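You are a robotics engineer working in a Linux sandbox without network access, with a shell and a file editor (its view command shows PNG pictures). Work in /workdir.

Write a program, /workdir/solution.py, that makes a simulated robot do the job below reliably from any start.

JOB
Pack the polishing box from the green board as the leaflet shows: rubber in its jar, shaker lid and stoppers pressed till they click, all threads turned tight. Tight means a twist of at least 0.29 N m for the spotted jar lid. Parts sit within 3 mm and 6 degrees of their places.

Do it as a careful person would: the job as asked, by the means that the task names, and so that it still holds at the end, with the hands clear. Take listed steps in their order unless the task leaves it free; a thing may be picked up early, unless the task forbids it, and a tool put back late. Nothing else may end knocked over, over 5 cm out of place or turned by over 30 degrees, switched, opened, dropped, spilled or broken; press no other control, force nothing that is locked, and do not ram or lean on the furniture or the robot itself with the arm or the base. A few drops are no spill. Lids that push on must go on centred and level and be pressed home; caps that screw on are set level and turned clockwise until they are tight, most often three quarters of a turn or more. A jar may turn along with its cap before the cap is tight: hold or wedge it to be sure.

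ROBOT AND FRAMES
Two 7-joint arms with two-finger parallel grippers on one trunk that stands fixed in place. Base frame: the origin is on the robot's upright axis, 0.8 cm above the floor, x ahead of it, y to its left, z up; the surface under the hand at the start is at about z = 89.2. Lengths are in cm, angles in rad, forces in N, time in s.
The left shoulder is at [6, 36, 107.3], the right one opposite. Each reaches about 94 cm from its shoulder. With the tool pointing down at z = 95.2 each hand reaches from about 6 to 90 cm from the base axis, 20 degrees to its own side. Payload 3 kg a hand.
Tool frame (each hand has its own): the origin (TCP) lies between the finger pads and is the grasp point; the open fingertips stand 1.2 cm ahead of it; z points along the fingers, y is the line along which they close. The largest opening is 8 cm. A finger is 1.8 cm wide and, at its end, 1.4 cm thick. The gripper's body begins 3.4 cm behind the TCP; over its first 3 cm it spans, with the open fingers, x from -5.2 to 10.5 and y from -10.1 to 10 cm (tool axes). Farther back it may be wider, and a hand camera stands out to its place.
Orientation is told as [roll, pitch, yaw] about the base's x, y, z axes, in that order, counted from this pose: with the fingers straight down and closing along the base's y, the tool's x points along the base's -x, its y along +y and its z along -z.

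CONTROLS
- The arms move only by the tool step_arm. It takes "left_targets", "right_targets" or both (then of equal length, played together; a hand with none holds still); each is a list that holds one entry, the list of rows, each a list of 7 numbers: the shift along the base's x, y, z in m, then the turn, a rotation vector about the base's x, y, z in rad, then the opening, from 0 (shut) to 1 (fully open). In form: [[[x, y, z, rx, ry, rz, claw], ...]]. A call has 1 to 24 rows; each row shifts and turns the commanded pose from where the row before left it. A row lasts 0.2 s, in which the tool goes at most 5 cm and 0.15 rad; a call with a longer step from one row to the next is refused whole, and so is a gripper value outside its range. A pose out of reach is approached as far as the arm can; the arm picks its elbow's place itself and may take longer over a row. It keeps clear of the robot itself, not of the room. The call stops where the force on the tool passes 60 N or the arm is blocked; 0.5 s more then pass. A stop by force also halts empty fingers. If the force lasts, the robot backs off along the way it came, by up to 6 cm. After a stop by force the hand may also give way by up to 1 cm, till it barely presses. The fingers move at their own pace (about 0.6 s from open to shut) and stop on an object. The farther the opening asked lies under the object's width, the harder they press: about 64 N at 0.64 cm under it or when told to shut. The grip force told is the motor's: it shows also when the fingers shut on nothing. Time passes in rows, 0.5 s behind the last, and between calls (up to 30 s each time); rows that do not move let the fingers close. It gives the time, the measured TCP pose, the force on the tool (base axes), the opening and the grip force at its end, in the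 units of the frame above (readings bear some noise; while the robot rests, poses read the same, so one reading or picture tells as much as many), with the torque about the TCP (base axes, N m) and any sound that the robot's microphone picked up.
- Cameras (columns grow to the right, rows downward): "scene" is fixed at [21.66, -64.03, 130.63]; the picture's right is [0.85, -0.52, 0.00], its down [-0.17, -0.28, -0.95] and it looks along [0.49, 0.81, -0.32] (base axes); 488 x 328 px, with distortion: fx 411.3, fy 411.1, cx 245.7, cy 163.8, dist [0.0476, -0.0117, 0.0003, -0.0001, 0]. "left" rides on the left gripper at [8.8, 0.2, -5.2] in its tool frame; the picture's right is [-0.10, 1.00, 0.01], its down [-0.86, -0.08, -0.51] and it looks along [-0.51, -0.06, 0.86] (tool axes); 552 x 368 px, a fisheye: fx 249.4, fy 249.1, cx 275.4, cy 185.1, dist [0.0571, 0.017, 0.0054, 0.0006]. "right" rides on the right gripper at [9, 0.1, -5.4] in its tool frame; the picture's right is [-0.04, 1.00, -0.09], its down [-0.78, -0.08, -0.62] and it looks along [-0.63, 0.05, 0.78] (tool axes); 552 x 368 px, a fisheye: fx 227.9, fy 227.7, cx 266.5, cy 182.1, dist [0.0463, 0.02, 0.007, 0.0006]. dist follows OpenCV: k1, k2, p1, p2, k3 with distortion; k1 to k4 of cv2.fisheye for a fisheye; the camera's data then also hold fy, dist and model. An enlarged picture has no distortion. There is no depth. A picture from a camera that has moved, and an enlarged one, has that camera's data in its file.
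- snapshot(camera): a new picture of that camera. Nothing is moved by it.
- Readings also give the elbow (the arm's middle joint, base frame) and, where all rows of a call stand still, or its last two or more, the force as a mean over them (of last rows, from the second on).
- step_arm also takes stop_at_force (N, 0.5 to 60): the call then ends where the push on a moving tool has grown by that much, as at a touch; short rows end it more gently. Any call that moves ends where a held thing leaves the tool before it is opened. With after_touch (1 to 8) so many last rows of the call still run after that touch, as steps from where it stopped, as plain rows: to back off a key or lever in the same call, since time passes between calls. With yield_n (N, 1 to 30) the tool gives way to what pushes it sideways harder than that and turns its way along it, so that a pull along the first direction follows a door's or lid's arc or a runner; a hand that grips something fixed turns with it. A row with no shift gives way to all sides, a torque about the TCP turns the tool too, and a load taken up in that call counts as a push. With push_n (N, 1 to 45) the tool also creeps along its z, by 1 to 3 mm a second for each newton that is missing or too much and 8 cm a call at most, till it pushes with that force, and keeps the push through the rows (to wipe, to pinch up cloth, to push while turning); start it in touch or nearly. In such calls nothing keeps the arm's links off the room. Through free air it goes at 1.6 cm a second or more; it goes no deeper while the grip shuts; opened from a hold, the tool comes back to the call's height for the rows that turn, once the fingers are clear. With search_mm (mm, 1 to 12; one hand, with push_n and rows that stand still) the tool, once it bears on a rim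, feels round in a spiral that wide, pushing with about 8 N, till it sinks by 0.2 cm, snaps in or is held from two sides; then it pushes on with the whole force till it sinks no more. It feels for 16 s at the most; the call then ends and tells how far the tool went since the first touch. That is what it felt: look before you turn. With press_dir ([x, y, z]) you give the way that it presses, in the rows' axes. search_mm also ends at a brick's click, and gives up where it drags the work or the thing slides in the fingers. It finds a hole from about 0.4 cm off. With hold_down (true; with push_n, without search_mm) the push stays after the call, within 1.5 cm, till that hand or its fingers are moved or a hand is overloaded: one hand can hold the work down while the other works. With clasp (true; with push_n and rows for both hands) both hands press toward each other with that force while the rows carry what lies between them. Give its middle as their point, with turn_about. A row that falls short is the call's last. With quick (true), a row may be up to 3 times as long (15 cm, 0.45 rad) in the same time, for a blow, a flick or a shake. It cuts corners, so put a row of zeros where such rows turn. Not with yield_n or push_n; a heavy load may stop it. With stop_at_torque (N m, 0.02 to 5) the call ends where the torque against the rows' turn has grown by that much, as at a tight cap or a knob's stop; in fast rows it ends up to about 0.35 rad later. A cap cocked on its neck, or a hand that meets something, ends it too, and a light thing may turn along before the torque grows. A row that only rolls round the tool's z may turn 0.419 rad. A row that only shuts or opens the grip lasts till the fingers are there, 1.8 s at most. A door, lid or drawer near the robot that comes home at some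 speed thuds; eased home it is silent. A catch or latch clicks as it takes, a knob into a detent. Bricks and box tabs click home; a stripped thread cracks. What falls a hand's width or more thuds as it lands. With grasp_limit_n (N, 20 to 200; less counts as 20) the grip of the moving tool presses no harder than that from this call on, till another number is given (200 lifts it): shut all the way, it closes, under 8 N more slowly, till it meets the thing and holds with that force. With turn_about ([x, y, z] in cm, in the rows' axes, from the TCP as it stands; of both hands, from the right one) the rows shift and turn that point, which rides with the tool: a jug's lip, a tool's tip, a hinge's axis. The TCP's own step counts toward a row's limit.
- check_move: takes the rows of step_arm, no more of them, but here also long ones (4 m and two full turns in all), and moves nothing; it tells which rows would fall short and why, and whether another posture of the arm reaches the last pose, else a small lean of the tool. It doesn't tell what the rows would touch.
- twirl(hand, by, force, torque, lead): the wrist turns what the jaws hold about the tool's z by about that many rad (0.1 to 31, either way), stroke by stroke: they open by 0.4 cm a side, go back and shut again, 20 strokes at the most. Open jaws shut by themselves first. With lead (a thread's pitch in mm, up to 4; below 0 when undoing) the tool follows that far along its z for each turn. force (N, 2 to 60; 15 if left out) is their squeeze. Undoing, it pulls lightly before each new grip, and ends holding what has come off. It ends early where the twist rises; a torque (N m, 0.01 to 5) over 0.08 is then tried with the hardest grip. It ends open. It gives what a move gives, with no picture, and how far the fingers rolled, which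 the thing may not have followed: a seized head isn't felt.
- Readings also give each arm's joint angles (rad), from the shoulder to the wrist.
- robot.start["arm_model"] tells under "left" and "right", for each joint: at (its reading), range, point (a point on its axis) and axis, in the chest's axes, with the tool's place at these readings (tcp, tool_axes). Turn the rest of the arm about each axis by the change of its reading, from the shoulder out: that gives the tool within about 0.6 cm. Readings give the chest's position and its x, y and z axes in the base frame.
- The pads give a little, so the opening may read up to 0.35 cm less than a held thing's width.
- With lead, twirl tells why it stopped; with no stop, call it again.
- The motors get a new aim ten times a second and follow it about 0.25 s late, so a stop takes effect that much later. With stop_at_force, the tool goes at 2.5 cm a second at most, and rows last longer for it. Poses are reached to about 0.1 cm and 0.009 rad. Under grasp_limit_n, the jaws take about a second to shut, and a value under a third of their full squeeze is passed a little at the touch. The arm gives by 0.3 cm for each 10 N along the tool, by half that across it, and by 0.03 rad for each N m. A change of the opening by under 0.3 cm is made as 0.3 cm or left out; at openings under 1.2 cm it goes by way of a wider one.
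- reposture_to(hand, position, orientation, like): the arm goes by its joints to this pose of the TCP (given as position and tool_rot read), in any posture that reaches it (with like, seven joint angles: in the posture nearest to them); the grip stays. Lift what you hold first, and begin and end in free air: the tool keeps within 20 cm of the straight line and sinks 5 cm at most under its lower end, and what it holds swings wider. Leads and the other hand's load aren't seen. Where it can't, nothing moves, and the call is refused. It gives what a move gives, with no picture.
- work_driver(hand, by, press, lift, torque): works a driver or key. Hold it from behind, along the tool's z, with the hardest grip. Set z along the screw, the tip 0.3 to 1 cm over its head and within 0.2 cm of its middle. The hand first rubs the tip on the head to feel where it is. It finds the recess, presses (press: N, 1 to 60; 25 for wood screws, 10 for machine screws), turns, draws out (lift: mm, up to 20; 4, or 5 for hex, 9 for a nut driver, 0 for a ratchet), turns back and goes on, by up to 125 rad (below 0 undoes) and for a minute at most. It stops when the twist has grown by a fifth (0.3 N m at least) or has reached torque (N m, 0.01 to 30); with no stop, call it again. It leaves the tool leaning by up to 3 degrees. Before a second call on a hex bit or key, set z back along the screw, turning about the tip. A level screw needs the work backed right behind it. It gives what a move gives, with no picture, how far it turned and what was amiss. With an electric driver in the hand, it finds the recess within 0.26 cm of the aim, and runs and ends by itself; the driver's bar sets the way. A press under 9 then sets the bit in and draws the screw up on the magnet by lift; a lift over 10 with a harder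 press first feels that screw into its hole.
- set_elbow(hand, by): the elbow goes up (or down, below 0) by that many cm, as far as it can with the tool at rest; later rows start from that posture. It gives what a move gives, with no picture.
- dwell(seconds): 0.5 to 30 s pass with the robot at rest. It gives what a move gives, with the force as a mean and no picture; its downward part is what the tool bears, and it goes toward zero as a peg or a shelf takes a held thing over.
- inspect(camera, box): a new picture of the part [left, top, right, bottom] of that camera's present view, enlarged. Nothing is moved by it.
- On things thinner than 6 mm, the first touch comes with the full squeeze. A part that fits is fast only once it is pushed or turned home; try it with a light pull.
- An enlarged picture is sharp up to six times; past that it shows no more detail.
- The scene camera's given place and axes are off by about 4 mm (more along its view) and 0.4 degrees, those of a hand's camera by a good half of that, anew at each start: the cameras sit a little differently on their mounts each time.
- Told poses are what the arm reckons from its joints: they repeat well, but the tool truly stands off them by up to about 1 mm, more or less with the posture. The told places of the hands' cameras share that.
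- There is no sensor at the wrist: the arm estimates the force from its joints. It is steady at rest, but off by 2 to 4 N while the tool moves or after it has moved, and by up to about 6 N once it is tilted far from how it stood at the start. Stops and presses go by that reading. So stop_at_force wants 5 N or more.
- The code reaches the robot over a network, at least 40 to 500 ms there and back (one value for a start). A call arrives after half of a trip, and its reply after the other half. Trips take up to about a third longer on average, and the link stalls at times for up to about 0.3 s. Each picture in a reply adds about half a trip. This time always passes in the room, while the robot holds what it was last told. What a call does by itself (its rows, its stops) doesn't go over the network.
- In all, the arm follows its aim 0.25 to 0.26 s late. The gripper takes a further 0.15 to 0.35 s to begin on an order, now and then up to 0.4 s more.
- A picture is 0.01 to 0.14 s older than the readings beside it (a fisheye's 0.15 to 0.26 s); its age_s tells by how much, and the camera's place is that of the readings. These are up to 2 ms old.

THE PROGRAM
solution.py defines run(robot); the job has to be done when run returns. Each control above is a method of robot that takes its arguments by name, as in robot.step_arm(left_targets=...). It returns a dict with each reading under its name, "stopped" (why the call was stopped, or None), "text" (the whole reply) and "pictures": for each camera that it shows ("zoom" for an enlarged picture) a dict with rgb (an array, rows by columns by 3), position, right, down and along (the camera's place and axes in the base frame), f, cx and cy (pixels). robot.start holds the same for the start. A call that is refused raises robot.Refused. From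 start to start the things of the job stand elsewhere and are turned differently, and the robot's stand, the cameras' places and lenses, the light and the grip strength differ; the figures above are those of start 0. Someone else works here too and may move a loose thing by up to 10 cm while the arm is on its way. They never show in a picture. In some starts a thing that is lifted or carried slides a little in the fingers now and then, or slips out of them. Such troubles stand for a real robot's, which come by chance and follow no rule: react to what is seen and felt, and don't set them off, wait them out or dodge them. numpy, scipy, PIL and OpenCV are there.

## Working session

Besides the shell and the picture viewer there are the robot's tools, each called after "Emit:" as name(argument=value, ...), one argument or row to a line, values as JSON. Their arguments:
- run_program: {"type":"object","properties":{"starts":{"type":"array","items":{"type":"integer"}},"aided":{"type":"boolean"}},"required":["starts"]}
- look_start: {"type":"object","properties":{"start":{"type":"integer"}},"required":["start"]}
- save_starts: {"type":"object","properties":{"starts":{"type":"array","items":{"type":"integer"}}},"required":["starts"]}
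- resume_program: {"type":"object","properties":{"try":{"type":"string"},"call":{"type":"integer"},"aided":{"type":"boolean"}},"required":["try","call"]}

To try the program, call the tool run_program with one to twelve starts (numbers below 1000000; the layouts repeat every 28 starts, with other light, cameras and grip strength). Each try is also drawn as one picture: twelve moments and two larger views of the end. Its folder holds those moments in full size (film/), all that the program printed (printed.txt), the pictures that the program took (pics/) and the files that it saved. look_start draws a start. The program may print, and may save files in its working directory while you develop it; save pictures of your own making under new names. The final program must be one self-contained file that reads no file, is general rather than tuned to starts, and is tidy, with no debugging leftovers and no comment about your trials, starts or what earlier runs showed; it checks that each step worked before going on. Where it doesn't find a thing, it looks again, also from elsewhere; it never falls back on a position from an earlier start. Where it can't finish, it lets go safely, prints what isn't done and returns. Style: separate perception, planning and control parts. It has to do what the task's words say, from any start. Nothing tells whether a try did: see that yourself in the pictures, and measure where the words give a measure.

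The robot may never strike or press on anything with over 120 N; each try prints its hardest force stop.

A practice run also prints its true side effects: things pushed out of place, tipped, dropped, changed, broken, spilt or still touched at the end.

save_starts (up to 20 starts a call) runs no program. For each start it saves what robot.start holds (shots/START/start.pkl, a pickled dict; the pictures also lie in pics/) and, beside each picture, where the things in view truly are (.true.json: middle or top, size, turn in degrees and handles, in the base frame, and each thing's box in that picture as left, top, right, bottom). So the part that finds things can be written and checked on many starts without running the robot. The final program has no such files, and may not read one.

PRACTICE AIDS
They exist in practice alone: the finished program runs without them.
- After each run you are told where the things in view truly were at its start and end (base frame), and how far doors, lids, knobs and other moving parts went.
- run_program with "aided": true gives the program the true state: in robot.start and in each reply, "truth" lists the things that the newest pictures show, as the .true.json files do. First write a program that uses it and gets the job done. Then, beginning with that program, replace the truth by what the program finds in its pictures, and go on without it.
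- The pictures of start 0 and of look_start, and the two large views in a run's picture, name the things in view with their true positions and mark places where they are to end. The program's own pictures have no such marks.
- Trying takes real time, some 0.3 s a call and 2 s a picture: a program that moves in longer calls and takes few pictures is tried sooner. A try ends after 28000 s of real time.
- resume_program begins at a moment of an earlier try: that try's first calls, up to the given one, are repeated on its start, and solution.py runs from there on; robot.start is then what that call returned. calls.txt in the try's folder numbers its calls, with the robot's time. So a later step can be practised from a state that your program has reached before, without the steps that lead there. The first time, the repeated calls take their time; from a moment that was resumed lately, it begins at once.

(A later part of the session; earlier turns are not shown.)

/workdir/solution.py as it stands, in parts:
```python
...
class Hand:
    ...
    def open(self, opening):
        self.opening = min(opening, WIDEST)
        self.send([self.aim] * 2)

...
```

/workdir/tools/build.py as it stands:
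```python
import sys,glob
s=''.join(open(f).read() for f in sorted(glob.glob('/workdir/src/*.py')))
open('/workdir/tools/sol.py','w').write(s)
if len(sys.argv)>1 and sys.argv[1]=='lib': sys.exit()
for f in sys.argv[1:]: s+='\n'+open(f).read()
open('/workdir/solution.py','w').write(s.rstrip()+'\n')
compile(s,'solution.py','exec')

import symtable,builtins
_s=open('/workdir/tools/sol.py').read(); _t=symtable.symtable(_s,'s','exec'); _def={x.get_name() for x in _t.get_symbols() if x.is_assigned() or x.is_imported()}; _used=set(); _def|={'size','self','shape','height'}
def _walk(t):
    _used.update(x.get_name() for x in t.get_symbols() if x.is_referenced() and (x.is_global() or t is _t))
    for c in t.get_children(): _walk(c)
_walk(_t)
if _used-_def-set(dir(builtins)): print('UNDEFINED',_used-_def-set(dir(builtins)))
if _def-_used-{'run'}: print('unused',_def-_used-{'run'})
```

```bash
cd /workdir && ./py tools/build.py && python3 -c "import ast;ast.parse(open('solution.py').read())" && wc -l solution.py && grep -n -i -E "truth|debug|open\(|pickle|imwrite|start ?[0-9]|trial|TODO" solution.py; awk 'length>120' solution.py | wc -l; python3 -m pyflakes solution.py 2>&1 | head; sed -n 1,480p solution.py
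```

```text
2755 solution.py
2101:    def open(self, opening):
2386:                    hand.open(opening)
2515:            hand.open(widest_opening(self.relief, hand.pose, min(hand.width + 2 * GAP, WIDEST), 1.4))
2629:            hand.open(width + 1.8)
2647:        hand.open(2 * self.part.kind.shape.radius + 1.8)
0
python3.13: No module named pyflakes
"""Packs the polishing box in the order that its leaflet shows.

The file has five parts: geometry, the shapes of the kit, perception, planning and control.
Lengths are in cm, angles in rad, forces in N.
"""
import itertools
import re
from contextlib import suppress
from dataclasses import dataclass, replace
from functools import cache, cached_property

import cv2
import numpy as np
from scipy import ndimage, optimize
from scipy.spatial import KDTree
from scipy.spatial.transform import Rotation


# ======================================================================================
# Geometry
# ======================================================================================

X, Y, Z = np.eye(3)


def norm(v):
    return np.sqrt(np.einsum("...i,...i", v, v))


def unit(v):
    v = np.asarray(v, float)
    return v / np.maximum(norm(v), 1e-9)[..., None]


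def turn(rotvec):
    return cv2.Rodrigues(np.asarray(rotvec, float))[0]


def rotvec_of(matrix):
    return Rotation.from_matrix(matrix).as_rotvec()


def wrap(angle):
    return (angle + np.pi) % (2 * np.pi) - np.pi


def heading_of(v):
    return np.arctan2(v[..., 1], v[..., 0])


def level(angle):
    """The horizontal unit vector with this heading."""
    return np.stack([np.cos(angle), np.sin(angle), np.zeros_like(angle, float)], -1)


def angle_between(a, b):
    return np.arccos(np.clip(np.sum(unit(a) * unit(b), -1), -1, 1))


def shortest_turn(a, b):
    """The smallest rotation that takes direction a to direction b."""
    axis = np.cross(a, b)
    if norm(axis) < 1e-8:
        axis = np.cross(a, X if abs(a[0]) < 0.9 else Y)
    return turn(unit(axis) * angle_between(a, b))


def steps(low, high, spacing):
    """Evenly spread values from low to high, at most spacing apart."""
    return np.linspace(low, high, int(np.ceil(abs(high - low) / spacing - 1e-9)) + 1)


def grid(*axes):
    return np.stack(np.meshgrid(*axes, indexing="ij"), -1).reshape(-1, len(axes)).astype(float)


def disc(radius):
    """A round kernel with this radius in cells."""
    span = np.arange(-int(radius + 0.4), int(radius + 0.4) + 1)
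    return (np.hypot(*np.meshgrid(span, span)) <= radius + 0.4).astype(np.uint8)


class Pose:
    """A rigid frame: its origin p and its axes, the columns of R."""

    def __init__(self, p=(0, 0, 0), R=None):
        self.p = np.array(p, float)
        self.R = np.eye(3) if R is None else np.array(R, float)

    def __mul__(self, other):
        return Pose(self.p + self.R @ other.p, self.R @ other.R)

    @property
    def axis(self):
        return self.R[:, 2]

    def inverse(self):
        return Pose(-self.R.T @ self.p, self.R.T)

    def apply(self, points):
        return np.asarray(points) @ self.R.T + self.p

    def local(self, points):
        return (np.asarray(points) - self.p) @ self.R

    def shifted(self, shift):
        return Pose(self.p + shift, self.R)

    def turned(self, matrix, about=None):
        about = self.p if about is None else about
        return Pose(about + matrix @ (self.p - about), matrix @ self.R)

    def is_near(self, other, distance, angle):
        return norm(other.p - self.p) <= distance and norm(rotvec_of(other.R @ self.R.T)) <= angle

    def toward(self, other, share):
        return Pose(self.p + share * (other.p - self.p), turn(share * rotvec_of(other.R @ self.R.T)) @ self.R)


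# ======================================================================================
# Shapes
# ======================================================================================

class Shape:
    """A solid in its own frame.

    skin, normals and paints sample its surface; outline(eye) gives the points and tangents
    of the edges seen from there; contains(points) tells which points lie inside.
    """

    def hides(self, points, eye):
        """Which of the points this solid hides from the eye."""
        rays = unit(eye - points)
        middle = -np.sum(points * rays, -1)
        half = np.sqrt(np.maximum(self.reach ** 2 - np.sum(points ** 2, -1) + middle ** 2, 0))
        near, far = np.maximum(middle - half, 0.12), np.minimum(middle + half, norm(eye - points))
        hidden = far > near
        if hidden.any():
            depths = near[hidden, None] + (far - near)[hidden, None] * (np.arange(24) / 23) ** 1.5
            hidden[hidden] = self.contains(points[hidden, None] + depths[..., None] * rays[hidden, None]).any(1)
        return hidden

    def lift(self, axes):
        """How far the origin lies above the lowest point when the solid has these axes."""
        return -(self.skin @ axes[2]).min()

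    @cached_property
    def dabs(self):
        """An even choice of some two hundred painted points of the skin."""
        painted = np.flatnonzero(self.paints != "")
        return painted[(np.arange(200) * 0.618034 % 1 * len(painted)).astype(int)]


class Lathe(Shape):
    """A solid of revolution about z, with its origin at half its height.

    The profile runs from the middle of the foot to the middle of the top. Each row gives a
    radius, a height, the paint of the stretch that ends there, and whether that ring shows
    as a line.
    """

    def __init__(self, profile, height=None):
        rz = np.array([row[:2] for row in profile], float)
        self.height, self.radius = height or rz[:, 1].max(), rz[:, 0].max()
        self.symmetries = np.array([turn(angle * Z) for angle in np.radians(np.arange(0, 360, 10))])
        self.rz = rz = rz - [0, self.height / 2]
        self.reach = norm(rz).max()
        self.lined = np.array([len(row) > 3 for row in profile])
        self.slopes = unit(np.diff(rz, axis=0)[:, ::-1] * [1, -1])
        skin, normals, paints = [], [], []
        for a, b, slope, row in zip(rz, rz[1:], self.slopes, profile[1:]):
            for share in steps(0, 1, min(0.16 / norm(b - a), 0.5))[1:]:
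                r, z = a + share * (b - a)
                ring = level(steps(0, 2 * np.pi, 0.16 / max(r, 0.1))[1:])
                skin.append(r * ring + z * Z)
                normals.append(slope[0] * ring + slope[1] * Z)
                paints += [row[2] if share < 1 else ""] * len(ring)
        self.skin, self.normals, self.paints = np.vstack(skin), np.vstack(normals), np.array(paints)
        section = np.zeros((int(self.height * 50) + 9, int(self.radius * 50) + 5), np.uint8)
        cv2.fillPoly(section, [np.round((rz + [0, self.height / 2]) * 50 + [0, 4]).astype(np.int32)], 1)
        self.section = cv2.erode(section, np.ones((5, 5))).astype(bool)

    def aligned(self, axes, like):
        """Of the axes that give the same solid as these, those nearest to like."""
        return shortest_turn(like[:, 2], axes[:, 2]) @ like

    def contains(self, points):
        rows, columns = self.section.shape
        r = np.minimum(np.hypot(points[..., 0], points[..., 1]) * 50 + 0.5, columns - 1)
        z = np.clip((points[..., 2] + self.height / 2) * 50 + 4.5, 0, rows - 1)
        return self.section[z.astype(int), r.astype(int)]

    @cache
    def rings(self, spacing):
        """Points round every ring of the profile: the ring's number, the point and its tangent."""
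        angles = [steps(0, 2 * np.pi, spacing / r)[1:] for r in self.rz[1:-1, 0]]
        ring, angles = np.repeat(np.arange(len(angles)) + 1, list(map(len, angles))), np.concatenate(angles)
        return ring, self.rz[ring, :1] * level(angles) + self.rz[ring, 1:] * Z, level(angles + np.pi / 2)

    @cache
    def flanks(self, spacing):
        """Points along every stretch of the profile: the stretch's number, the point and its tangent."""
        lines = [line_points(a, b, spacing) for a, b in zip(self.rz, self.rz[1:])]
        return np.repeat(np.arange(len(lines)), [len(line) for line, _ in lines]), *joined(lines)

    def outline(self, eye, spacing):
        swing = self.slopes[:, 0] * np.hypot(eye[0], eye[1])
        bias = self.slopes[:, 1] * eye[2] - np.sum(self.slopes * self.rz[:-1], 1)
        ring, points, tangents = self.rings(spacing)
        cosines = tangents @ level(heading_of(eye) + np.pi / 2)
        before, after = (swing[k] * cosines + bias[k] > 0 for k in (ring - 1, ring))
        shown = np.where(self.lined[ring], before | after, before ^ after)
        edges = [(points[shown], tangents[shown])]
        grazed = (abs(bias) < abs(swing))[self.flanks(spacing)[0]]
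        stretch, *flank = (values[grazed] for values in self.flanks(spacing))
        for side in (-1, 1):
            radial = level(heading_of(eye) + side * np.arccos(-bias[stretch] / swing[stretch]))
            edges.append([rz[:, :1] * radial + rz[:, 1:] * Z for rz in flank])
        points, tangents = joined(edges)
        seen = ~self.hides(points, eye)
        return points[seen], tangents[seen]


class Brick(Shape):
    """A cuboid with bevelled edges."""

    def __init__(self, size, bevel=0.0, paint=""):
        self.half, self.bevel = np.array(size) / 2, bevel
        self.height, self.radius, self.reach = size[2], norm(self.half[:2]), norm(self.half)
        self.symmetries = Rotation.create_group("D4" if size[0] == size[1] else "D2").as_matrix()
        skin, normals, paints = [], [], []
        for k, side in itertools.product(range(3), (-1, 1)):
            face = grid(*[[side * h] if i == k else steps(bevel - h, h - bevel, 0.16)
                          for i, h in enumerate(self.half)])
            skin.append(face)
            normals.append(np.tile(side * np.eye(3)[k], (len(face), 1)))
            paints += [paint] * len(face)
        self.skin, self.normals, self.paints = np.vstack(skin), np.vstack(normals), np.array(paints)

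    def aligned(self, axes, like):
        return max(axes @ self.symmetries, key=lambda other: np.sum(other * like))

    def contains(self, points):
        return (abs(points) < self.half - self.bevel / 2).all(-1)

    def outline(self, eye, spacing):
        corners = np.vstack([grid(*[(-h, h) for h in self.half - self.bevel * (1 - e)]) for e in np.eye(3)])
        seen = (corners - eye) @ shortest_turn(Z, -eye)
        rim = corners[cv2.convexHull((1000 * seen[:, :2] / seen[:, 2:]).astype(np.float32), returnPoints=False)[:, 0]]
        return polygon_points(rim, spacing)


class Easel(Shape):
    """A leaning sheet with its stand, with its origin in the middle of the sheet."""

    def __init__(self, width, setback, height, depth):
        self.half, self.back = np.array([width, setback, height]) / 2, depth - setback / 2
        self.reach = norm(self.half + (depth - setback) * Y)
        self.corners = self.half * [[-1, -1, -1], [1, -1, -1], [1, 1, 1], [-1, 1, 1]]
        self.skin = grid(steps(-width / 2, width / 2, 0.2), steps(-setback / 2, self.back, 0.2), [0])
        self.skin[:, 2] = np.minimum(self.skin[:, 1] / self.half[1], 1) * self.half[2]

    def contains(self, points):
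        x, y, z = np.moveaxis(points / self.half, -1, 0)
        return (abs(x) < 1.02) & (points[..., 1] < self.back) & (z < np.minimum(y, 1) + 0.05) & (z > -1)


def line_points(a, b, spacing):
    """Points along a straight edge, and their tangents."""
    a, b = np.asarray(a, float), np.asarray(b, float)
    count = int(norm(b - a) / spacing + 0.5)
    return a + ((np.arange(count) + 0.5) / max(count, 1))[:, None] * (b - a), np.tile(unit(b - a), (count, 1))


def polygon_points(corners, spacing):
    return joined(line_points(a, b, spacing) for a, b in zip(corners, np.roll(corners, 1, 0)))


def joined(edges):
    points, tangents = zip(*edges)
    return np.vstack(points), np.vstack(tangents)


def loop_points(centre, size, spacing):
    """Points and tangents round a level circle (one size) or rectangle (two sizes)."""
    if len(size) == 1:
        angles = steps(0, 2 * np.pi, 2 * spacing / size[0])[1:]
        return centre + size[0] / 2 * level(angles), level(angles + np.pi / 2)
    corners = centre + np.array([[1, 1, 0], [-1, 1, 0], [-1, -1, 0], [1, -1, 0]]) * [size[0] / 2, size[1] / 2, 0]
    return polygon_points(corners, spacing)


def crosses_box(points, eye, low, high):
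    """Which of the sight lines from the eye to the points pass through the box."""
    rays = points - eye
    rays = np.where(abs(rays) < 1e-9, 1e-9, rays)
    a, b = (np.asarray(low) - eye) / rays, (np.asarray(high) - eye) / rays
    return np.maximum(np.minimum(a, b).max(-1), 0) < np.minimum(np.maximum(a, b).min(-1), 1)


# The hand, as boxes in the tool's frame, and the forearm, as balls: how far each lies behind
# the wrist and toward the robot's middle, and its radius.

HANDS = ("left", "right")
DOWN = np.diag([-1.0, 1.0, -1.0])
TIP = 1.2
WIDEST, JAW_STEP = 8.0, 0.3
TOUCH = 6.0
PAD_MIDDLE, PAD_HALF = 0.35, (0.9, 1.0, 0.85)
PALM = ((-2.1, -10.3, -6.0), (2.1, 10.3, -3.4))
HAND_BOXES = [
    PALM,
    ((-2.7, -10.3, -8.0), (2.7, 10.3, -6.0)),
    ((-3.2, -10.4, -11.5), (3.2, 10.4, -8.0)),
    ((-3.6, -9.0, -15.0), (3.6, 9.0, -11.5)),
    ((-4.4, -3.5, -24.0), (4.4, 3.5, -10.5)),
    ((-5.3, -2.5, -8.2), (-2.7, 2.5, -4.3)),
    ((2.7, -0.8, -9.8), (7.5, 0.8, -6.5)),
    ((7.3, -1.7, -8.3), (11.0, 1.7, -4.7)),
]
FOREARM = [(0, 0, 5), (0, 4, 5), (0, 8, 5), (5, 8, 4.2), (10, 7, 3.8), (15, 4.5, 4.3), (20, 1, 5.5), (27, 0, 5.5)]


def finger_boxes(opening):
    """Pad, slant and root of both fingers."""
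    boxes = []
    for half, inner, outer, back, front in ((0.9, 0, 1.4, -0.5, TIP), (1.0, 0.8, 2.1, -1.4, -0.5),
                                            (1.05, 1.2, 2.65, -3.4, -1.4)):
        for side in (-1, 1):
            near, far = sorted((side * (opening / 2 + inner), side * (opening / 2 + outer)))
            boxes.append(((-half, near, back), (half, far, front)))
    return boxes


def cloud_of(boxes, spacing):
    """Points on the faces of the boxes."""
    clouds = []
    for low, high in boxes:
        points = grid(*[steps(a, b, spacing) for a, b in zip(low, high)])
        clouds.append(points[(np.isclose(points, low) | np.isclose(points, high)).any(1)])
    return np.vstack(clouds)


FINGER_CLOUD = np.vstack([cloud_of([box], 0.3 if box[1][2] > 0 else 0.55) for box in finger_boxes(0)[1::2]])
BODY_CLOUD = np.vstack([cloud_of([box], 0.8 if box[1][2] > -7 else 1.5) for box in HAND_BOXES])


# The box and the board. Places are given in the box's frame: the origin lies under its
# middle on the board, x runs along the row of bottles toward the brush, y from the front
# to that row. The board's frame is the box's as it stands at first.

BOARD_HEIGHT, TABLE_FRONT = 91.0, 28.0
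TABLE, DECK, CRUISE = -1.2, 4.6, 13.0
BOX_SIZE = (24.2, 16.6, 5.0)
BAIZE_SIZE = (56.4, 24.4)
LEAFLET = Easel(42.0, 15.1, 26.5, 19.3)


@dataclass(eq=False)
class Level:
    """A level circle (one size) or rectangle (two sizes) at some height, sunk below rim if a hole."""
    centre: tuple
    size: tuple
    height: float
    rim: float = DECK

    def covers(self, places):
        if len(self.size) == 1:
            return norm(places - self.centre) < self.size[0] / 2
        return (abs(places - self.centre) < np.divide(self.size, 2)).all(-1)

    def edge(self, height, spacing):
        return loop_points(np.array([*self.centre, height]), self.size, spacing)


BOARD, BAIZE = Level((0.0, 0.2), (58.0, 26.0), 0.0, TABLE), Level((0.0, 0.2), BAIZE_SIZE, 0.0, 0.0)
RACKS = [Level((19.5, -8.8), (12.0, 3.2), 1.4, 0.0), Level((-25.5, -8.8), (3.6, 3.6), 2.6, 0.0)]
WALLS, INSET = Level((0.0, 0.0), BOX_SIZE[:2], BOX_SIZE[2], 0.0), Level((0.0, 0.0), (22.6, 15.0), DECK, BOX_SIZE[2])
TERRACES = [BOARD, BAIZE, *RACKS, WALLS, INSET]
RACK_HOLES = [*(Level((x, -8.8), (1.2,), 0.4, 1.4) for x in (15.5, 19.5, 23.5)),
              Level((-25.5, -8.8), (1.05,), 0.1, 2.6)]
POCKETS = {
    "polish bottle": Level((-7.8, 4.4), (4.76,), 1.2),
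    "spirit bottle": Level((-0.5, 4.4), (4.16,), 1.2),
    "oil bottle": Level((6.2, 4.4), (3.56,), 1.2),
    "brush": Level((10.2, 4.8), (1.0,), 1.25),
    "shellac stick": Level((10.2, 0.4), (1.44, 1.44), 1.6),
    "jar": Level((-7.2, -3.8), (5.96,), 2.2),
    "shaker": Level((-0.3, -4.2), (3.66,), 2.6),
    "cork block": Level((7.2, -4.4), (6.76, 2.76), 2.4),
}
HOLES = [*RACK_HOLES, *POCKETS.values()]
OF_BOARD = {BOARD, BAIZE, *RACKS, *RACK_HOLES}


# The loose parts. A part's own z points up when it is packed. Paints are ranges of hue
# (degrees), saturation and brightness, in a light that gives paper the tint PAPER and the
# baize the brightness BAIZE_BRIGHTNESS.

LINE = True
LENGTHWISE = Pose(R=turn(np.pi / 2 * X))
PAPER, BAIZE_BRIGHTNESS = np.array([1.03, 0.99, 0.98]), 85
PAINTS = {
    "amber": ((17, 38), (0.56, 1.0), (140, 255)),
    "black": ((0, 360), (0.0, 0.15), (15, 95)),
    "blue": ((205, 245), (0.45, 1.0), (50, 255)),
    "brass": ((20, 45), (0.5, 1.0), (35, 150)),
    "bristle": ((5, 38), (0.22, 0.48), (30, 85)),
    "brown": ((5, 26), (0.48, 0.8), (55, 185)),
    "cloth": ((-20, 40), (0.1, 0.5), (10, 56)),
    "cork": ((22, 40), (0.34, 0.55), (85, 240)),
    "cream": ((10, 80), (0.04, 0.3), (140, 255)),
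    "frill": ((-10, 28), (0.22, 0.6), (70, 220)),
    "handle": ((5, 26), (0.6, 1.0), (55, 220)),
    "red": ((-32, 6), (0.45, 1.0), (70, 255)),
    "spotted": ((-32, 6), (0.35, 1.0), (70, 255)),
    "tin": ((0, 360), (0.0, 0.15), (62, 255)),
    "yellow": ((28, 56), (0.5, 1.0), (55, 255)),
}


@dataclass
class Grasp:
    """The tool's pose in a part's frame, the width between the pads and how poor the hold is."""
    tool: Pose
    width: float
    cost: float


@dataclass
class Band:
    """A stretch of even width that the pads can close on, along y, with z as its length.

    span, and the heights that the pads' middle may take, count from the part's foot. The pads
    may also stand aside by the offsets; flat is the half width of a level face.
    """
    width: float
    span: tuple
    heights: tuple
    offsets: tuple = (0.0,)
    flat: float = 0.0
    cost: float = 0.0
    frame: Pose = None


class Kind:
    """One sort of part: its solid, what shows of it, how it can lie and how it can be held."""

    def __init__(self, name, shape, bands, tilts=(0, 90), look=None, clarity=0.65, squeeze=45, soft=False):
        self.name, self.shape, self.bands, self.look, self.clarity = name, shape, bands, look or shape, clarity
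        self.squeeze, self.soft = squeeze, soft
        self.rests = [turn(np.radians(tilt) * X) for tilt in tilts]

    @property
    def safe_rests(self):
        """The ways in which the part may be put down: lying, or upright if it is not slender."""
        stands = self.shape.height < 6 * self.shape.radius
        return [rest for rest in self.rests if abs(rest[2, 2]) < 0.1 or (stands and rest[2, 2] > 0.9)]

    @cached_property
    def grasps(self):
        grasps, skin, pitches = [], self.shape.skin[::5], np.radians(np.arange(-180, 180, 7.5))
        for band in self.bands:
            frame = band.frame or Pose(-self.shape.height / 2 * Z)
            face = grid(steps(-band.flat, band.flat, 0.1), [0], steps(*band.span, 0.05))
            boxes = np.array(HAND_BOXES + finger_boxes(band.width + 0.2)) + 0.07 * np.array([[-1], [1]])
            for height, offset, pitch in itertools.product(band.heights, band.offsets, pitches):
                axes = turn(pitch * Y) @ DOWN
                tool = Pose(height * Z + np.copysign(offset, pitch) * X - PAD_MIDDLE * axes[:, 2], axes)
                touched = face[(abs(tool.local(face) - PAD_MIDDLE * Z) < PAD_HALF).all(1)]
                contact = min(norm(np.ptp(touched, axis=0)), 1.7) if len(touched) else 0
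                points = (frame * tool).local(skin)[:, None]
                if contact > 0.5 and not ((points > boxes[:, 0]) & (points < boxes[:, 1])).all(-1).any():
                    grasps.append(Grasp(frame * tool, band.width, band.cost + 0.8 / contact + 0.4 * offset))
        return grasps


def ends(length, radius, heights):
    """The band between the ends of a round part, by which it can be taken when it lies along a wall."""
    return Band(length, (-0.7 * radius, 0.7 * radius), heights, flat=0.7 * radius, cost=1.0, frame=LENGTHWISE)
```

Emit:
run_program(
  starts=[188,189,190,191,192,193,194,195,196,197,198,199],
)

```text
start 188: the program ran to its end; ended at 1511 s after 664 calls; force stops 0; side effects: none; picture: runs/056_start188/film.png
truly, at the start (base frame, cm): stone polish bottle middle [61.5, -2.0, 95.8], turned 165.0 degrees; stone spirit bottle middle [64.0, -9.9, 95.8], turned 53.0 degrees; stone oil bottle middle [45.3, -8.8, 95.8], turned 118.0 degrees; small rubber jar middle [69.5, 36.3, 94.3], turned -147.0 degrees; small polishing rubber middle [68.5, 42.8, 93.7], turned -125.0 degrees; pumice shaker middle [60.8, 53.4, 91.9], turned 83.0 degrees; short polish brush middle [55.3, 44.2, 97.2], turned 50.0 degrees; shellac stick middle [55.3, 1.1, 91.6], turned 76.0 degrees; small cork block middle [50.9, -8.8, 93.1], turned 33.0 degrees; cork stopper middle [50.3, 3.6, 92.4], turned 134.0 degrees; cork stopper middle [40.8, 1.2, 90.8], turned 178.0 degrees; cork stopper middle [70.7, -7.0, 92.0], turned 90.0 degrees; spotted jar lid middle [62.2, 45.4, 91.6], turned 7.0 degrees; shaker lid middle [81.3, 52.5, 90.3], turned -96.0 degrees; fitted polishing box middle [60.9, 17.9, 93.4], turned -97.0 degrees;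 baize work board middle [61.1, 17.8, 91.6], turned -97.0 degrees
truly, at the end (base frame, cm): stone polish bottle middle [66.2, 25.0, 97.0], turned -175.0 degrees; stone spirit bottle middle [65.1, 17.7, 97.0], turned 95.0 degrees; stone oil bottle middle [64.2, 11.2, 97.0], turned 149.0 degrees; small rubber jar middle [57.9, 25.5, 96.5], turned 115.0 degrees; small polishing rubber middle [57.8, 25.5, 96.3], turned 124.0 degrees; pumice shaker middle [56.5, 18.7, 95.7], turned 15.0 degrees; short polish brush middle [63.9, 7.0, 98.3], turned -11.0 degrees; shellac stick middle [59.7, 7.7, 95.5], turned 82.0 degrees; small cork block middle [55.4, 11.4, 95.5], turned 82.0 degrees; cork stopper middle [66.2, 25.0, 102.0], turned -144.0 degrees; cork stopper middle [64.2, 11.2, 102.0], turned -162.0 degrees; cork stopper middle [65.1, 17.7, 102.0], turned 52.0 degrees; spotted jar lid middle [57.9, 25.5, 99.6], turned -51.0 degrees; shaker lid middle [56.5, 18.7, 97.8], turned -154.0 degrees
Looking again: the shellac stick is not where it was.
The box is packed.

start 189: the program ran to its end; ended at 1062 s after 522 calls; force stops 0; side effects: none; picture: runs/056_start189/film.png
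truly, at the start (base frame, cm): stone polish bottle middle [63.1, -29.5, 95.6], turned -124.0 degrees; stone spirit bottle middle [55.8, -35.8, 95.6], turned -170.0 degrees; stone oil bottle middle [55.5, -29.5, 95.6], turned -83.0 degrees; small rubber jar middle [78.8, 2.1, 94.1], turned 96.0 degrees; small polishing rubber middle [65.8, 8.7, 93.5], turned 39.0 degrees; pumice shaker middle [76.0, 21.3, 91.7], turned 76.0 degrees; short polish brush middle [67.3, 15.7, 97.0], turned 143.0 degrees; shellac stick middle [50.8, -23.7, 91.4], turned 125.0 degrees; small cork block middle [49.5, -35.5, 92.9], turned 52.0 degrees; cork stopper middle [44.5, -17.9, 91.8], turned -177.0 degrees; cork stopper middle [39.8, -35.4, 90.6], turned -28.0 degrees; cork stopper middle [35.5, -27.0, 90.6], turned -118.0 degrees; spotted jar lid middle [74.0, 11.7, 91.4], turned -85.0 degrees; shaker lid middle [87.4, 5.2, 91.0], turned 69.0 degrees; leaflet middle [84.2, -23.8, 102.8], turned -120.0 degrees; fitted polishing box middle [62.0, -10.8, 93.2], turned -120.0 degrees
truly, at the end (base frame, cm): stone polish bottle middle [69.7, -6.3, 96.8], turned -64.0 degrees; stone spirit bottle middle [66.1, -12.6, 96.8], turned -152.0 degrees; stone oil bottle middle [62.7, -18.3, 96.8], turned -64.0 degrees; small rubber jar middle [62.3, -2.6, 96.3], turned -51.0 degrees; small polishing rubber middle [62.4, -2.5, 96.1], turned 31.0 degrees; pumice shaker middle [58.5, -8.5, 95.5], turned 25.0 degrees; short polish brush middle [61.0, -22.0, 98.1], turned -158.0 degrees; shellac stick middle [57.2, -19.7, 95.3], turned -30.0 degrees; small cork block middle [54.7, -14.8, 95.3], turned 60.0 degrees; cork stopper middle [66.1, -12.6, 101.8], turned 97.0 degrees; cork stopper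 middle [62.7, -18.3, 101.8], turned -147.0 degrees; cork stopper middle [69.7, -6.3, 101.8], turned 101.0 degrees; spotted jar lid middle [62.3, -2.6, 99.4], turned 18.0 degrees; shaker lid middle [58.5, -8.5, 97.6], turned 141.0 degrees
The box is packed.

start 190: the program ran to its end; ended at 1570 s after 929 calls; force stops 0; side effects: none; picture: runs/056_start190/film.png
truly, at the start (base frame, cm): stone polish bottle middle [73.6, -15.8, 96.3], turned -1.0 degrees; stone spirit bottle middle [68.6, -27.0, 96.3], turned 120.0 degrees; stone oil bottle middle [41.5, -8.3, 91.9], turned -109.0 degrees; small rubber jar middle [78.9, 18.5, 94.8], turned 118.0 degrees; small polishing rubber middle [72.6, 27.6, 94.1], turned -26.0 degrees; pumice shaker middle [66.5, 22.2, 93.6], turned -151.0 degrees; short polish brush middle [67.3, 29.5, 97.7], turned -111.0 degrees; shellac stick middle [58.4, -15.5, 92.0], turned 140.0 degrees; small cork block middle [59.2, -24.6, 93.6], turned -95.0 degrees; cork stopper middle [45.7, -22.0, 91.3], turned 57.0 degrees; cork stopper middle [50.3, -28.3, 91.3], turned -101.0 degrees; cork stopper middle [53.3, -3.9, 92.5], turned -32.0 degrees; spotted jar lid middle [91.5, 30.2, 90.9], turned -89.0 degrees; shaker lid middle [78.4, 39.9, 90.7], turned -66.0 degrees; fitted polishing box middle [68.1, 2.6, 93.9], turned -107.0 degrees; baize work board middle [68.3, 2.5, 92.1], turned -107.0 degrees
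truly, at the end (base frame, cm): stone polish bottle middle [75.1, 8.3, 97.5], turned -89.0 degrees; stone spirit bottle middle [72.9, 1.4, 97.5], turned 32.0 degrees; stone oil bottle middle [70.8, -4.9, 97.5], turned -135.0 degrees; small rubber jar middle [67.1, 10.3, 97.0], turned -61.0 degrees; small polishing rubber middle [67.0, 10.3, 96.7], turned 89.0 degrees; pumice shaker middle [64.6, 3.9, 96.2], turned 161.0 degrees; short polish brush middle [70.0, -8.9, 98.8], turned -71.0 degrees; shellac stick middle [65.8, -7.6, 96.0], turned 162.0 degrees; small cork block middle [62.2, -3.2, 96.0], turned -108.0 degrees; cork stopper middle [72.9, 1.4, 102.5], turned 139.0 degrees; cork stopper middle [70.8, -4.9, 102.5], turned 49.0 degrees; cork stopper middle [75.1, 8.3, 102.5], turned -79.0 degrees; spotted jar lid middle [67.1, 10.3, 100.0], turned 0.0 degrees; shaker lid middle [64.6, 3.9, 98.2], turned 136.0 degrees
Looking again: the spotted jar lid was missed.
Looking again: the spotted jar lid did not get tight.
Looking again: the shellac stick has turned in the fingers.
Looking again: the cork block slipped out.
The box is packed.

start 191: the program ran to its end; ended at 1124 s after 580 calls; force stops 0; side effects: none; picture: runs/056_start191/film.png
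truly, at the start (base frame, cm): stone polish bottle middle [67.1, -20.2, 96.9], turned -47.0 degrees; stone spirit bottle middle [68.5, -25.0, 96.9], turned -85.0 degrees; stone oil bottle middle [59.0, -13.9, 96.9], turned 52.0 degrees; small rubber jar middle [73.2, 17.6, 95.4], turned 143.0 degrees; small polishing rubber middle [84.7, 26.2, 93.5], turned -98.0 degrees; pumice shaker middle [67.0, 21.9, 94.2], turned -119.0 degrees; short polish brush middle [59.6, 28.0, 98.3], turned -5.0 degrees; shellac stick middle [54.1, -13.6, 92.6], turned 146.0 degrees; small cork block middle [47.9, -29.5, 92.1], turned 130.0 degrees; cork stopper middle [46.5, -8.1, 93.1], turned 79.0 degrees; cork stopper middle [42.7, -23.7, 93.1], turned 9.0 degrees; cork stopper middle [63.8, -30.5, 91.9], turned 99.0 degrees; spotted jar lid middle [77.5, 28.8, 92.2], turned -171.0 degrees; shaker lid middle [65.2, 38.5, 91.3], turned -42.0 degrees; fitted polishing box middle [61.9, 1.2, 94.5], turned -104.0 degrees; baize work board middle [62.1, 1.1, 92.7], turned -104.0 degrees
truly, at the end (base frame, cm): stone polish bottle middle [68.2, 7.6, 98.1], turned -32.0 degrees; stone spirit bottle middle [66.2, 0.5, 98.1], turned -21.0 degrees; stone oil bottle middle [64.7, -5.9, 98.1], turned 58.0 degrees; small rubber jar middle [59.9, 9.1, 97.6], turned 71.0 degrees; small polishing rubber middle [59.8, 9.0, 97.3], turned 72.0 degrees; pumice shaker middle [57.9, 2.4, 96.8], turned 157.0 degrees; short polish brush middle [64.0, -9.9, 99.4], turned -125.0 degrees; shellac stick middle [59.8, -8.9, 96.6], turned 166.0 degrees; small cork block middle [55.8, -4.8, 96.6], turned 76.0 degrees; cork stopper middle [68.2, 7.6, 103.1], turned -25.0 degrees; cork stopper middle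 [66.2, 0.5, 103.1], turned 35.0 degrees; cork stopper middle [64.7, -5.9, 103.1], turned 155.0 degrees; spotted jar lid middle [59.9, 9.1, 100.6], turned -63.0 degrees; shaker lid middle [57.9, 2.4, 98.8], turned -126.0 degrees
The box is packed.

start 192: the program ran to its end; ended at 1647 s after 696 calls; force stops 0; side effects: none; picture: runs/056_start192/film.png
truly, at the start (base frame, cm): stone polish bottle middle [73.5, -19.9, 95.7], turned -145.0 degrees; stone spirit bottle middle [74.5, -24.5, 95.7], turned 34.0 degrees; stone oil bottle middle [66.3, -15.5, 95.7], turned -144.0 degrees; small rubber jar middle [77.1, 18.5, 94.2], turned 139.0 degrees; small polishing rubber middle [81.5, 30.5, 92.3], turned -164.0 degrees; pumice shaker middle [66.3, 21.1, 93.0], turned -101.0 degrees; short polish brush middle [61.4, 27.8, 97.1], turned -115.0 degrees; shellac stick middle [60.8, -14.6, 91.4], turned 151.0 degrees; small cork block middle [62.5, -26.4, 93.0], turned -38.0 degrees; cork stopper middle [59.6, -21.9, 91.9], turned -81.0 degrees; cork stopper middle [48.2, -16.0, 90.7], turned -73.0 degrees; cork stopper middle [47.0, -26.0, 90.7], turned 136.0 degrees; spotted jar lid middle [70.1, 35.5, 90.3], turned -94.0 degrees; shaker lid middle [67.8, 27.2, 91.3], turned 138.0 degrees; fitted polishing box middle [65.9, 1.2, 93.3], turned -100.0 degrees; baize work board middle [66.1, 1.2, 91.5], turned -100.0 degrees
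truly, at the end (base frame, cm): stone polish bottle middle [71.6, 8.0, 96.9], turned 122.0 degrees; stone spirit bottle middle [70.4, 0.8, 96.9], turned 159.0 degrees; stone oil bottle middle [69.2, -5.7, 96.9], turned -104.0 degrees; small rubber jar middle [63.5, 8.8, 96.4], turned 84.0 degrees; small polishing rubber middle [63.4, 8.9, 96.1], turned 121.0 degrees; pumice shaker middle [61.8, 2.2, 95.6], turned -61.0 degrees; short polish brush middle [69.0, -9.7, 98.2], turned -64.0 degrees; shellac stick middle [64.6, -9.0, 95.4], turned -10.0 degrees; small cork block middle [60.4, -5.3, 95.4], turned 81.0 degrees; cork stopper middle [71.6, 8.0, 101.9], turned -151.0 degrees; cork stopper middle [69.2, -5.7, 101.9], turned -138.0 degrees; cork stopper middle [70.4, 0.8, 101.9], turned -153.0 degrees; spotted jar lid middle [63.5, 8.8, 99.4], turned -65.0 degrees; shaker lid middle [61.8, 2.2, 97.6], turned 148.0 degrees
Looking again: the stopper slipped out.
The box is packed.

start 193: the program ran to its end; ended at 946 s after 501 calls; force stops 0; side effects: none; picture: runs/056_start193/film.png
truly, at the start (base frame, cm): stone polish bottle middle [61.5, -25.9, 95.2], turned -17.0 degrees; stone spirit bottle middle [56.1, -4.8, 95.2], turned 175.0 degrees; stone oil bottle middle [49.8, -16.1, 94.0], turned -77.0 degrees; small rubber jar middle [83.4, 14.3, 93.7], turned 107.0 degrees; small polishing rubber middle [78.4, 34.4, 91.8], turned 102.0 degrees; pumice shaker middle [69.4, 19.4, 92.5], turned -93.0 degrees; short polish brush middle [68.9, 26.1, 96.5], turned 79.0 degrees; shellac stick middle [62.6, -17.3, 91.0], turned 6.0 degrees; small cork block middle [53.6, -26.2, 92.0], turned -76.0 degrees; cork stopper middle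 [70.8, -31.0, 90.2], turned -21.0 degrees; cork stopper middle [71.4, -15.8, 91.4], turned 107.0 degrees; cork stopper middle [76.5, -27.7, 90.2], turned -110.0 degrees; spotted jar lid middle [78.6, 24.4, 91.0], turned -88.0 degrees; shaker lid middle [90.4, 22.1, 90.9], turned -94.0 degrees; fitted polishing box middle [70.6, 1.1, 92.8], turned -108.0 degrees
truly, at the end (base frame, cm): stone polish bottle middle [77.2, 7.2, 96.4], turned 135.0 degrees; stone spirit bottle middle [74.9, 0.2, 96.4], turned -63.0 degrees; stone oil bottle middle [72.9, -6.1, 96.4], turned -75.0 degrees; small rubber jar middle [69.0, 9.2, 95.9], turned -74.0 degrees; small polishing rubber middle [68.9, 9.3, 95.6], turned 31.0 degrees; pumice shaker middle [66.5, 2.6, 95.1], turned -140.0 degrees; short polish brush middle [71.9, -10.1, 97.7], turned -69.0 degrees; shellac stick middle [67.7, -8.8, 94.9], turned 72.0 degrees; small cork block middle [64.2, -4.5, 94.9], turned -108.0 degrees; cork stopper middle [77.2, 7.2, 101.4], turned 92.0 degrees; cork stopper middle [72.9, -6.1, 101.4], turned 110.0 degrees; cork stopper middle [74.9, 0.2, 101.4], turned 83.0 degrees; spotted jar lid middle [69.0, 9.2, 99.0], turned -120.0 degrees; shaker lid middle [66.5, 2.6, 97.1], turned 138.0 degrees
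The box is packed.

start 194: the program ran to its end; ended at 899 s after 500 calls; force stops 0; side effects: none; picture: runs/056_start194/film.png
truly, at the start (base frame, cm): stone polish bottle middle [45.5, -10.9, 95.4], turned 102.0 degrees; stone spirit bottle middle [68.6, -9.7, 95.4], turned 171.0 degrees; stone oil bottle middle [57.9, -14.4, 95.4], turned 27.0 degrees; small rubber jar middle [75.1, 30.4, 93.9], turned 11.0 degrees; small polishing rubber middle [86.0, 38.0, 92.0], turned -30.0 degrees; pumice shaker middle [65.8, 46.7, 91.5], turned -152.0 degrees; short polish brush middle [60.7, 40.2, 96.8], turned -104.0 degrees; shellac stick middle [56.8, -5.3, 91.1], turned 51.0 degrees; small cork block middle [70.8, -15.0, 92.7], turned -27.0 degrees; cork stopper middle [47.6, 7.8, 90.4], turned 136.0 degrees; cork stopper middle [49.3, 2.1, 91.6], turned 94.0 degrees; cork stopper middle [44.1, -3.4, 90.2], turned 154.0 degrees; spotted jar lid middle [64.2, 31.6, 91.2], turned 142.0 degrees; shaker lid middle [80.1, 35.4, 91.0], turned -94.0 degrees; fitted polishing box middle [63.8, 13.4, 93.0], turned -103.0 degrees; baize work board middle [64.0, 13.4, 91.2], turned -103.0 degrees
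truly, at the end (base frame, cm): stone polish bottle middle [69.8, 20.0, 96.6], turned 136.0 degrees; stone spirit bottle middle [68.2, 12.9, 96.6], turned -153.0 degrees; stone oil bottle middle [66.7, 6.5, 96.6], turned 41.0 degrees; small rubber jar middle [61.6, 21.3, 96.1], turned -35.0 degrees; small polishing rubber middle [61.4, 21.1, 95.8], turned -161.0 degrees; pumice shaker middle [59.8, 14.5, 95.3], turned 136.0 degrees; short polish brush middle [66.3, 2.4, 97.9], turned -173.0 degrees; shellac stick middle [61.9, 3.3, 95.1], turned 78.0 degrees; small cork block middle [58.0, 7.3, 95.1], turned 78.0 degrees; cork stopper middle [68.2, 12.9, 101.6], turned 34.0 degrees; cork stopper middle [69.8, 20.0, 101.6], turned 51.0 degrees; cork stopper middle [66.7, 6.5, 101.6], turned -142.0 degrees; spotted jar lid middle [61.6, 21.3, 99.1], turned -125.0 degrees; shaker lid middle [59.8, 14.5, 97.3], turned -127.0 degrees
The box is packed.

start 195: the program ran to its end; ended at 1114 s after 576 calls; force stops 0; side effects: none; picture: runs/056_start195/film.png
truly, at the start (base frame, cm): stone polish bottle middle [78.8, -3.7, 96.0], turned -73.0 degrees; stone spirit bottle middle [76.6, -12.3, 96.0], turned 111.0 degrees; stone oil bottle middle [71.6, -0.5, 96.0], turned -72.0 degrees; small rubber jar middle [76.8, 49.5, 93.3], turned 138.0 degrees; small polishing rubber middle [68.7, 34.2, 93.8], turned -4.0 degrees; pumice shaker middle [84.3, 33.5, 93.3], turned -46.0 degrees; short polish brush middle [64.7, 40.3, 97.3], turned 170.0 degrees; shellac stick middle [64.9, -4.5, 91.7], turned 142.0 degrees; small cork block middle [68.4, -13.3, 93.3], turned 24.0 degrees; cork stopper middle [54.6, -9.6, 92.2], turned -137.0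 degrees; cork stopper middle [59.9, -21.2, 90.8], turned 151.0 degrees; cork stopper middle [63.9, -10.7, 92.2], turned -125.0 degrees; spotted jar lid middle [92.8, 40.8, 90.6], turned 6.0 degrees; shaker lid middle [78.7, 41.7, 91.6], turned 46.0 degrees; fitted polishing box middle [71.2, 14.9, 93.6], turned -101.0 degrees; baize work board middle [71.4, 14.8, 91.8], turned -101.0 degrees
truly, at the end (base frame, cm): stone polish bottle middle [77.1, 21.8, 97.2], turned -144.0 degrees; stone spirit bottle middle [75.7, 14.5, 97.2], turned 150.0 degrees; stone oil bottle middle [74.4, 7.9, 97.2], turned -73.0 degrees; small rubber jar middle [68.9, 22.6, 96.7], turned 53.0 degrees; small polishing rubber middle [69.1, 22.7, 96.4], turned -14.0 degrees; pumice shaker middle [67.3, 16.0, 95.9], turned 58.0 degrees; short polish brush middle [74.0, 4.0, 98.5], turned 39.0 degrees; shellac stick middle [69.8, 4.7, 95.7], turned -11.0 degrees; small cork block middle [65.7, 8.6, 95.7], turned 79.0 degrees; cork stopper middle [75.7, 14.5, 102.2], turned -79.0 degrees; cork stopper middle [74.4, 7.9, 102.2], turned 50.0 degrees; cork stopper middle [77.1, 21.8, 102.2], turned -106.0 degrees; spotted jar lid middle [68.9, 22.6, 99.7], turned 142.0 degrees; shaker lid middle [67.3, 16.0, 97.9], turned 17.0 degrees
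The box is packed.

start 196: the program ran to its end; ended at 1179 s after 598 calls; force stops 0; side effects: none; picture: runs/056_start196/film.png
truly, at the start (base frame, cm): stone polish bottle middle [74.8, -4.9, 95.3], turned 53.0 degrees; stone spirit bottle middle [70.1, -23.8, 91.2], turned 164.0 degrees; stone oil bottle middle [67.9, -2.7, 95.3], turned -139.0 degrees; small rubber jar middle [68.9, 51.0, 92.6], turned -79.0 degrees; small polishing rubber middle [77.0, 48.2, 92.0], turned -172.0 degrees; pumice shaker middle [69.9, 34.2, 92.6], turned -74.0 degrees; short polish brush middle [65.4, 44.1, 96.6], turned 174.0 degrees; shellac stick middle [58.8, -3.2, 91.1], turned 131.0 degrees; small cork block middle [50.7, -15.3, 90.5], turned 19.0 degrees; cork stopper middle [57.9, -8.5, 91.5], turned -40.0 degrees; cork stopper middle [51.1, 2.3, 90.3], turned 140.0 degrees; cork stopper middle [47.8, -5.4, 90.3], turned 80.0 degrees; spotted jar lid middle [74.4, 40.6, 91.1], turned 110.0 degrees; shaker lid middle [90.7, 38.5, 89.8], turned 155.0 degrees; fitted polishing box middle [68.5, 14.6, 92.9], turned -104.0 degrees; baize work board middle [68.7, 14.6, 91.1], turned -104.0 degrees
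truly, at the end (base frame, cm): stone polish bottle middle [74.6, 21.2, 96.5], turned 58.0 degrees; stone spirit bottle middle [72.8, 14.2, 96.5], turned 59.0 degrees; stone oil bottle middle [71.3, 7.6, 96.5], turned -132.0 degrees; small rubber jar middle [66.5, 22.7, 96.0], turned 169.0 degrees; small polishing rubber middle [66.4, 22.6, 95.8], turned 111.0 degrees; pumice shaker middle [64.5, 16.1, 95.2], turned -41.0 degrees; short polish brush middle [70.8, 3.8, 97.8], turned 69.0 degrees; shellac stick middle [66.3, 4.7, 95.0], turned 75.0 degrees; small cork block middle [62.5, 8.8, 95.0], turned -104.0 degrees; cork stopper middle [74.6, 21.2, 101.5], turned -54.0 degrees; cork stopper middle [72.8, 14.2, 101.5], turned 27.0 degrees; cork stopper middle [71.3, 7.6, 101.5], turned -87.0 degrees; spotted jar lid middle [66.5, 22.7, 99.1], turned 48.0 degrees; shaker lid middle [64.5, 16.1, 97.2], turned 22.0 degrees
Looking again: the shellac stick was missed.
The box is packed.

start 197: the program ran to its end; ended at 1245 s after 629 calls; force stops 0; side effects: none; picture: runs/056_start197/film.png
truly, at the start (base frame, cm): stone polish bottle middle [54.2, -23.7, 95.1], turned -66.0 degrees; stone spirit bottle middle [62.1, -23.9, 95.1], turned -31.0 degrees; stone oil bottle middle [59.6, -19.3, 95.1], turned -46.0 degrees; small rubber jar middle [76.5, 12.2, 93.6], turned -164.0 degrees; small polishing rubber middle [72.3, 33.1, 91.8], turned -25.0 degrees; pumice shaker middle [66.9, 16.4, 92.4], turned 35.0 degrees; short polish brush middle [65.6, 26.1, 96.5], turned -139.0 degrees; shellac stick middle [51.5, -14.6, 90.9], turned 103.0 degrees; small cork block middle [43.0, -3.8, 90.3], turned 96.0 degrees; cork stopper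 middle [42.0, -21.6, 91.3], turned 85.0 degrees; cork stopper middle [43.4, -30.2, 90.1], turned 106.0 degrees; cork stopper middle [56.8, -36.4, 90.1], turned 172.0 degrees; spotted jar lid middle [80.9, 24.9, 90.5], turned -180.0 degrees; shaker lid middle [88.4, 16.4, 89.6], turned 20.0 degrees; leaflet middle [87.0, -11.1, 102.3], turned -114.0 degrees; fitted polishing box middle [63.4, -0.8, 92.7], turned -114.0 degrees
truly, at the end (base frame, cm): stone polish bottle middle [70.6, 4.6, 96.3], turned -80.0 degrees; stone spirit bottle middle [67.7, -2.1, 96.3], turned -24.0 degrees; stone oil bottle middle [64.9, -8.3, 96.3], turned -29.0 degrees; small rubber jar middle [62.7, 7.3, 95.8], turned 135.0 degrees; small polishing rubber middle [63.0, 7.3, 95.6], turned -51.0 degrees; pumice shaker middle [59.6, 1.2, 95.0], turned -179.0 degrees; short polish brush middle [63.7, -12.0, 97.7], turned 90.0 degrees; shellac stick middle [59.6, -10.4, 94.8], turned -23.0 degrees; small cork block middle [56.4, -5.7, 94.8], turned -113.0 degrees; cork stopper middle [70.6, 4.6, 101.4], turned 121.0 degrees; cork stopper middle [67.7, -2.1, 101.4], turned -169.0 degrees; cork stopper middle [64.9, -8.3, 101.4], turned 0.0 degrees; spotted jar lid middle [62.7, 7.3, 98.9], turned -40.0 degrees; shaker lid middle [59.6, 1.2, 97.1], turned -74.0 degrees
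The box is packed.

start 198: the program ran to its end; ended at 1008 s after 596 calls; force stops 0; side effects: none; picture: runs/056_start198/film.png
truly, at the start (base frame, cm): stone polish bottle middle [69.3, -22.0, 95.5], turned 177.0 degrees; stone spirit bottle middle [65.9, -29.1, 95.5], turned -49.0 degrees; stone oil bottle middle [61.7, -18.7, 95.5], turned -52.0 degrees; small rubber jar middle [67.9, 34.5, 92.8], turned -18.0 degrees; small polishing rubber middle [63.6, 23.0, 93.4], turned 85.0 degrees; pumice shaker middle [68.4, 15.3, 92.8], turned 127.0 degrees; short polish brush middle [59.1, 29.3, 96.8], turned -38.0 degrees; shellac stick middle [55.9, -17.2, 91.3], turned 127.0 degrees; small cork block middle [49.7, -29.1, 92.4], turned -120.0 degrees; cork stopper middle [55.4, -25.6, 91.7], turned 69.0 degrees; cork stopper middle [45.8, -14.1, 90.5], turned -104.0 degrees; cork stopper middle [48.5, -5.0, 90.5], turned -42.0 degrees; spotted jar lid middle [72.0, 24.1, 91.3], turned -118.0 degrees; shaker lid middle [82.2, 26.3, 90.6], turned -99.0 degrees; fitted polishing box middle [63.6, -0.1, 93.1], turned -100.0 degrees; baize work board middle [63.8, -0.1, 91.3], turned -100.0 degrees
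truly, at the end (base frame, cm): stone polish bottle middle [69.3, 6.3, 96.7], turned 106.0 degrees; stone spirit bottle middle [67.9, -0.9, 96.7], turned 29.0 degrees; stone oil bottle middle [66.4, -7.3, 96.7], turned -34.0 degrees; small rubber jar middle [61.2, 7.4, 96.2], turned -126.0 degrees; small polishing rubber middle [61.1, 7.6, 96.0], turned 17.0 degrees; pumice shaker middle [59.3, 0.8, 95.4], turned 138.0 degrees; short polish brush middle [66.0, -11.2, 98.0], turned 10.0 degrees; shellac stick middle [61.7, -10.4, 95.2], turned 171.0 degrees; small cork block middle [57.7, -6.4, 95.2], turned -102.0 degrees; cork stopper middle [69.3, 6.3, 101.8], turned -3.0 degrees; cork stopper middle [66.4, -7.3, 101.8], turned 130.0 degrees; cork stopper middle [67.9, -0.9, 101.8], turned -154.0 degrees; spotted jar lid middle [61.2, 7.4, 99.3], turned -113.0 degrees; shaker lid middle [59.3, 0.8, 97.5], turned 143.0 degrees
Looking again: the shellac stick is not where it was.
The box is packed.

start 199: the program ran to its end; ended at 2793 s after 1491 calls; force stops 0; side effects: none; picture: runs/056_start199/film.png
truly, at the start (base frame, cm): stone polish bottle middle [66.4, -21.8, 96.8], turned -93.0 degrees; stone spirit bottle middle [65.6, -41.9, 92.7], turned -18.0 degrees; stone oil bottle middle [41.4, -16.3, 92.4], turned 70.0 degrees; small rubber jar middle [72.6, 16.2, 95.3], turned 136.0 degrees; small polishing rubber middle [76.8, 29.3, 93.5], turned 159.0 degrees; pumice shaker middle [63.2, 14.2, 94.1], turned -28.0 degrees; short polish brush middle [66.8, 23.9, 98.2], turned -63.0 degrees; shellac stick middle [59.6, -21.5, 92.6], turned 12.0 degrees; small cork block middle [60.6, -26.5, 94.1], turned 172.0 degrees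; cork stopper middle [52.5, -22.9, 93.4], turned 143.0 degrees; cork stopper middle [53.7, -19.1, 93.4], turned -114.0 degrees; cork stopper middle [52.2, -28.4, 93.0], turned 47.0 degrees; spotted jar lid middle [88.8, 21.3, 92.1], turned 44.0 degrees; shaker lid middle [69.2, 31.1, 91.3], turned 178.0 degrees; fitted polishing box middle [67.8, -3.1, 94.4], turned -107.0 degrees; checked polishing rubber middle [86.1, 32.4, 93.0]
truly, at the end (base frame, cm): stone polish bottle middle [66.5, -22.0, 96.8], turned -93.0 degrees; stone spirit bottle middle [65.6, -41.9, 92.7], turned -18.0 degrees; stone oil bottle middle [41.4, -16.3, 92.4], turned 70.0 degrees; small rubber jar middle [66.7, 5.2, 97.8], turned -41.0 degrees; small polishing rubber middle [66.8, 5.3, 97.5], turned -62.0 degrees; pumice shaker middle [63.5, 14.1, 94.1], turned -28.0 degrees; short polish brush middle [67.1, 23.8, 98.2], turned -63.0 degrees; shellac stick middle [59.8, -21.6, 92.6], turned -2.0 degrees; small cork block middle [60.7, -26.6, 94.1], turned 171.0 degrees; cork stopper middle [52.6, -23.0, 93.4], turned 142.0 degrees; cork stopper middle [53.8, -19.2, 93.4], turned -114.0 degrees; cork stopper middle [52.4, -28.4, 93.0], turned 47.0 degrees; spotted jar lid middle [66.7, 5.6, 100.8], turned 20.0 degrees; shaker lid middle [69.2, 31.1, 91.3], turned 178.0 degrees
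Looking again: the spotted jar lid did not get tight.
Stuck: the spotted jar lid was not found.
Looking again: the spotted jar lid is not on its place.
Planning anew: the spotted jar lid has shifted.
Looking again: the spotted jar lid did not get tight.
Stuck: the spotted jar lid was not found.
Stopped: the spotted jar lid was not found.
Not done: spotted jar lid, shaker, shaker lid, shellac stick, cork block, polish bottle, spirit bottle, oil bottle, stopper of the polish bottle, stopper of the spirit bottle, stopper of the oil bottle, brush
```

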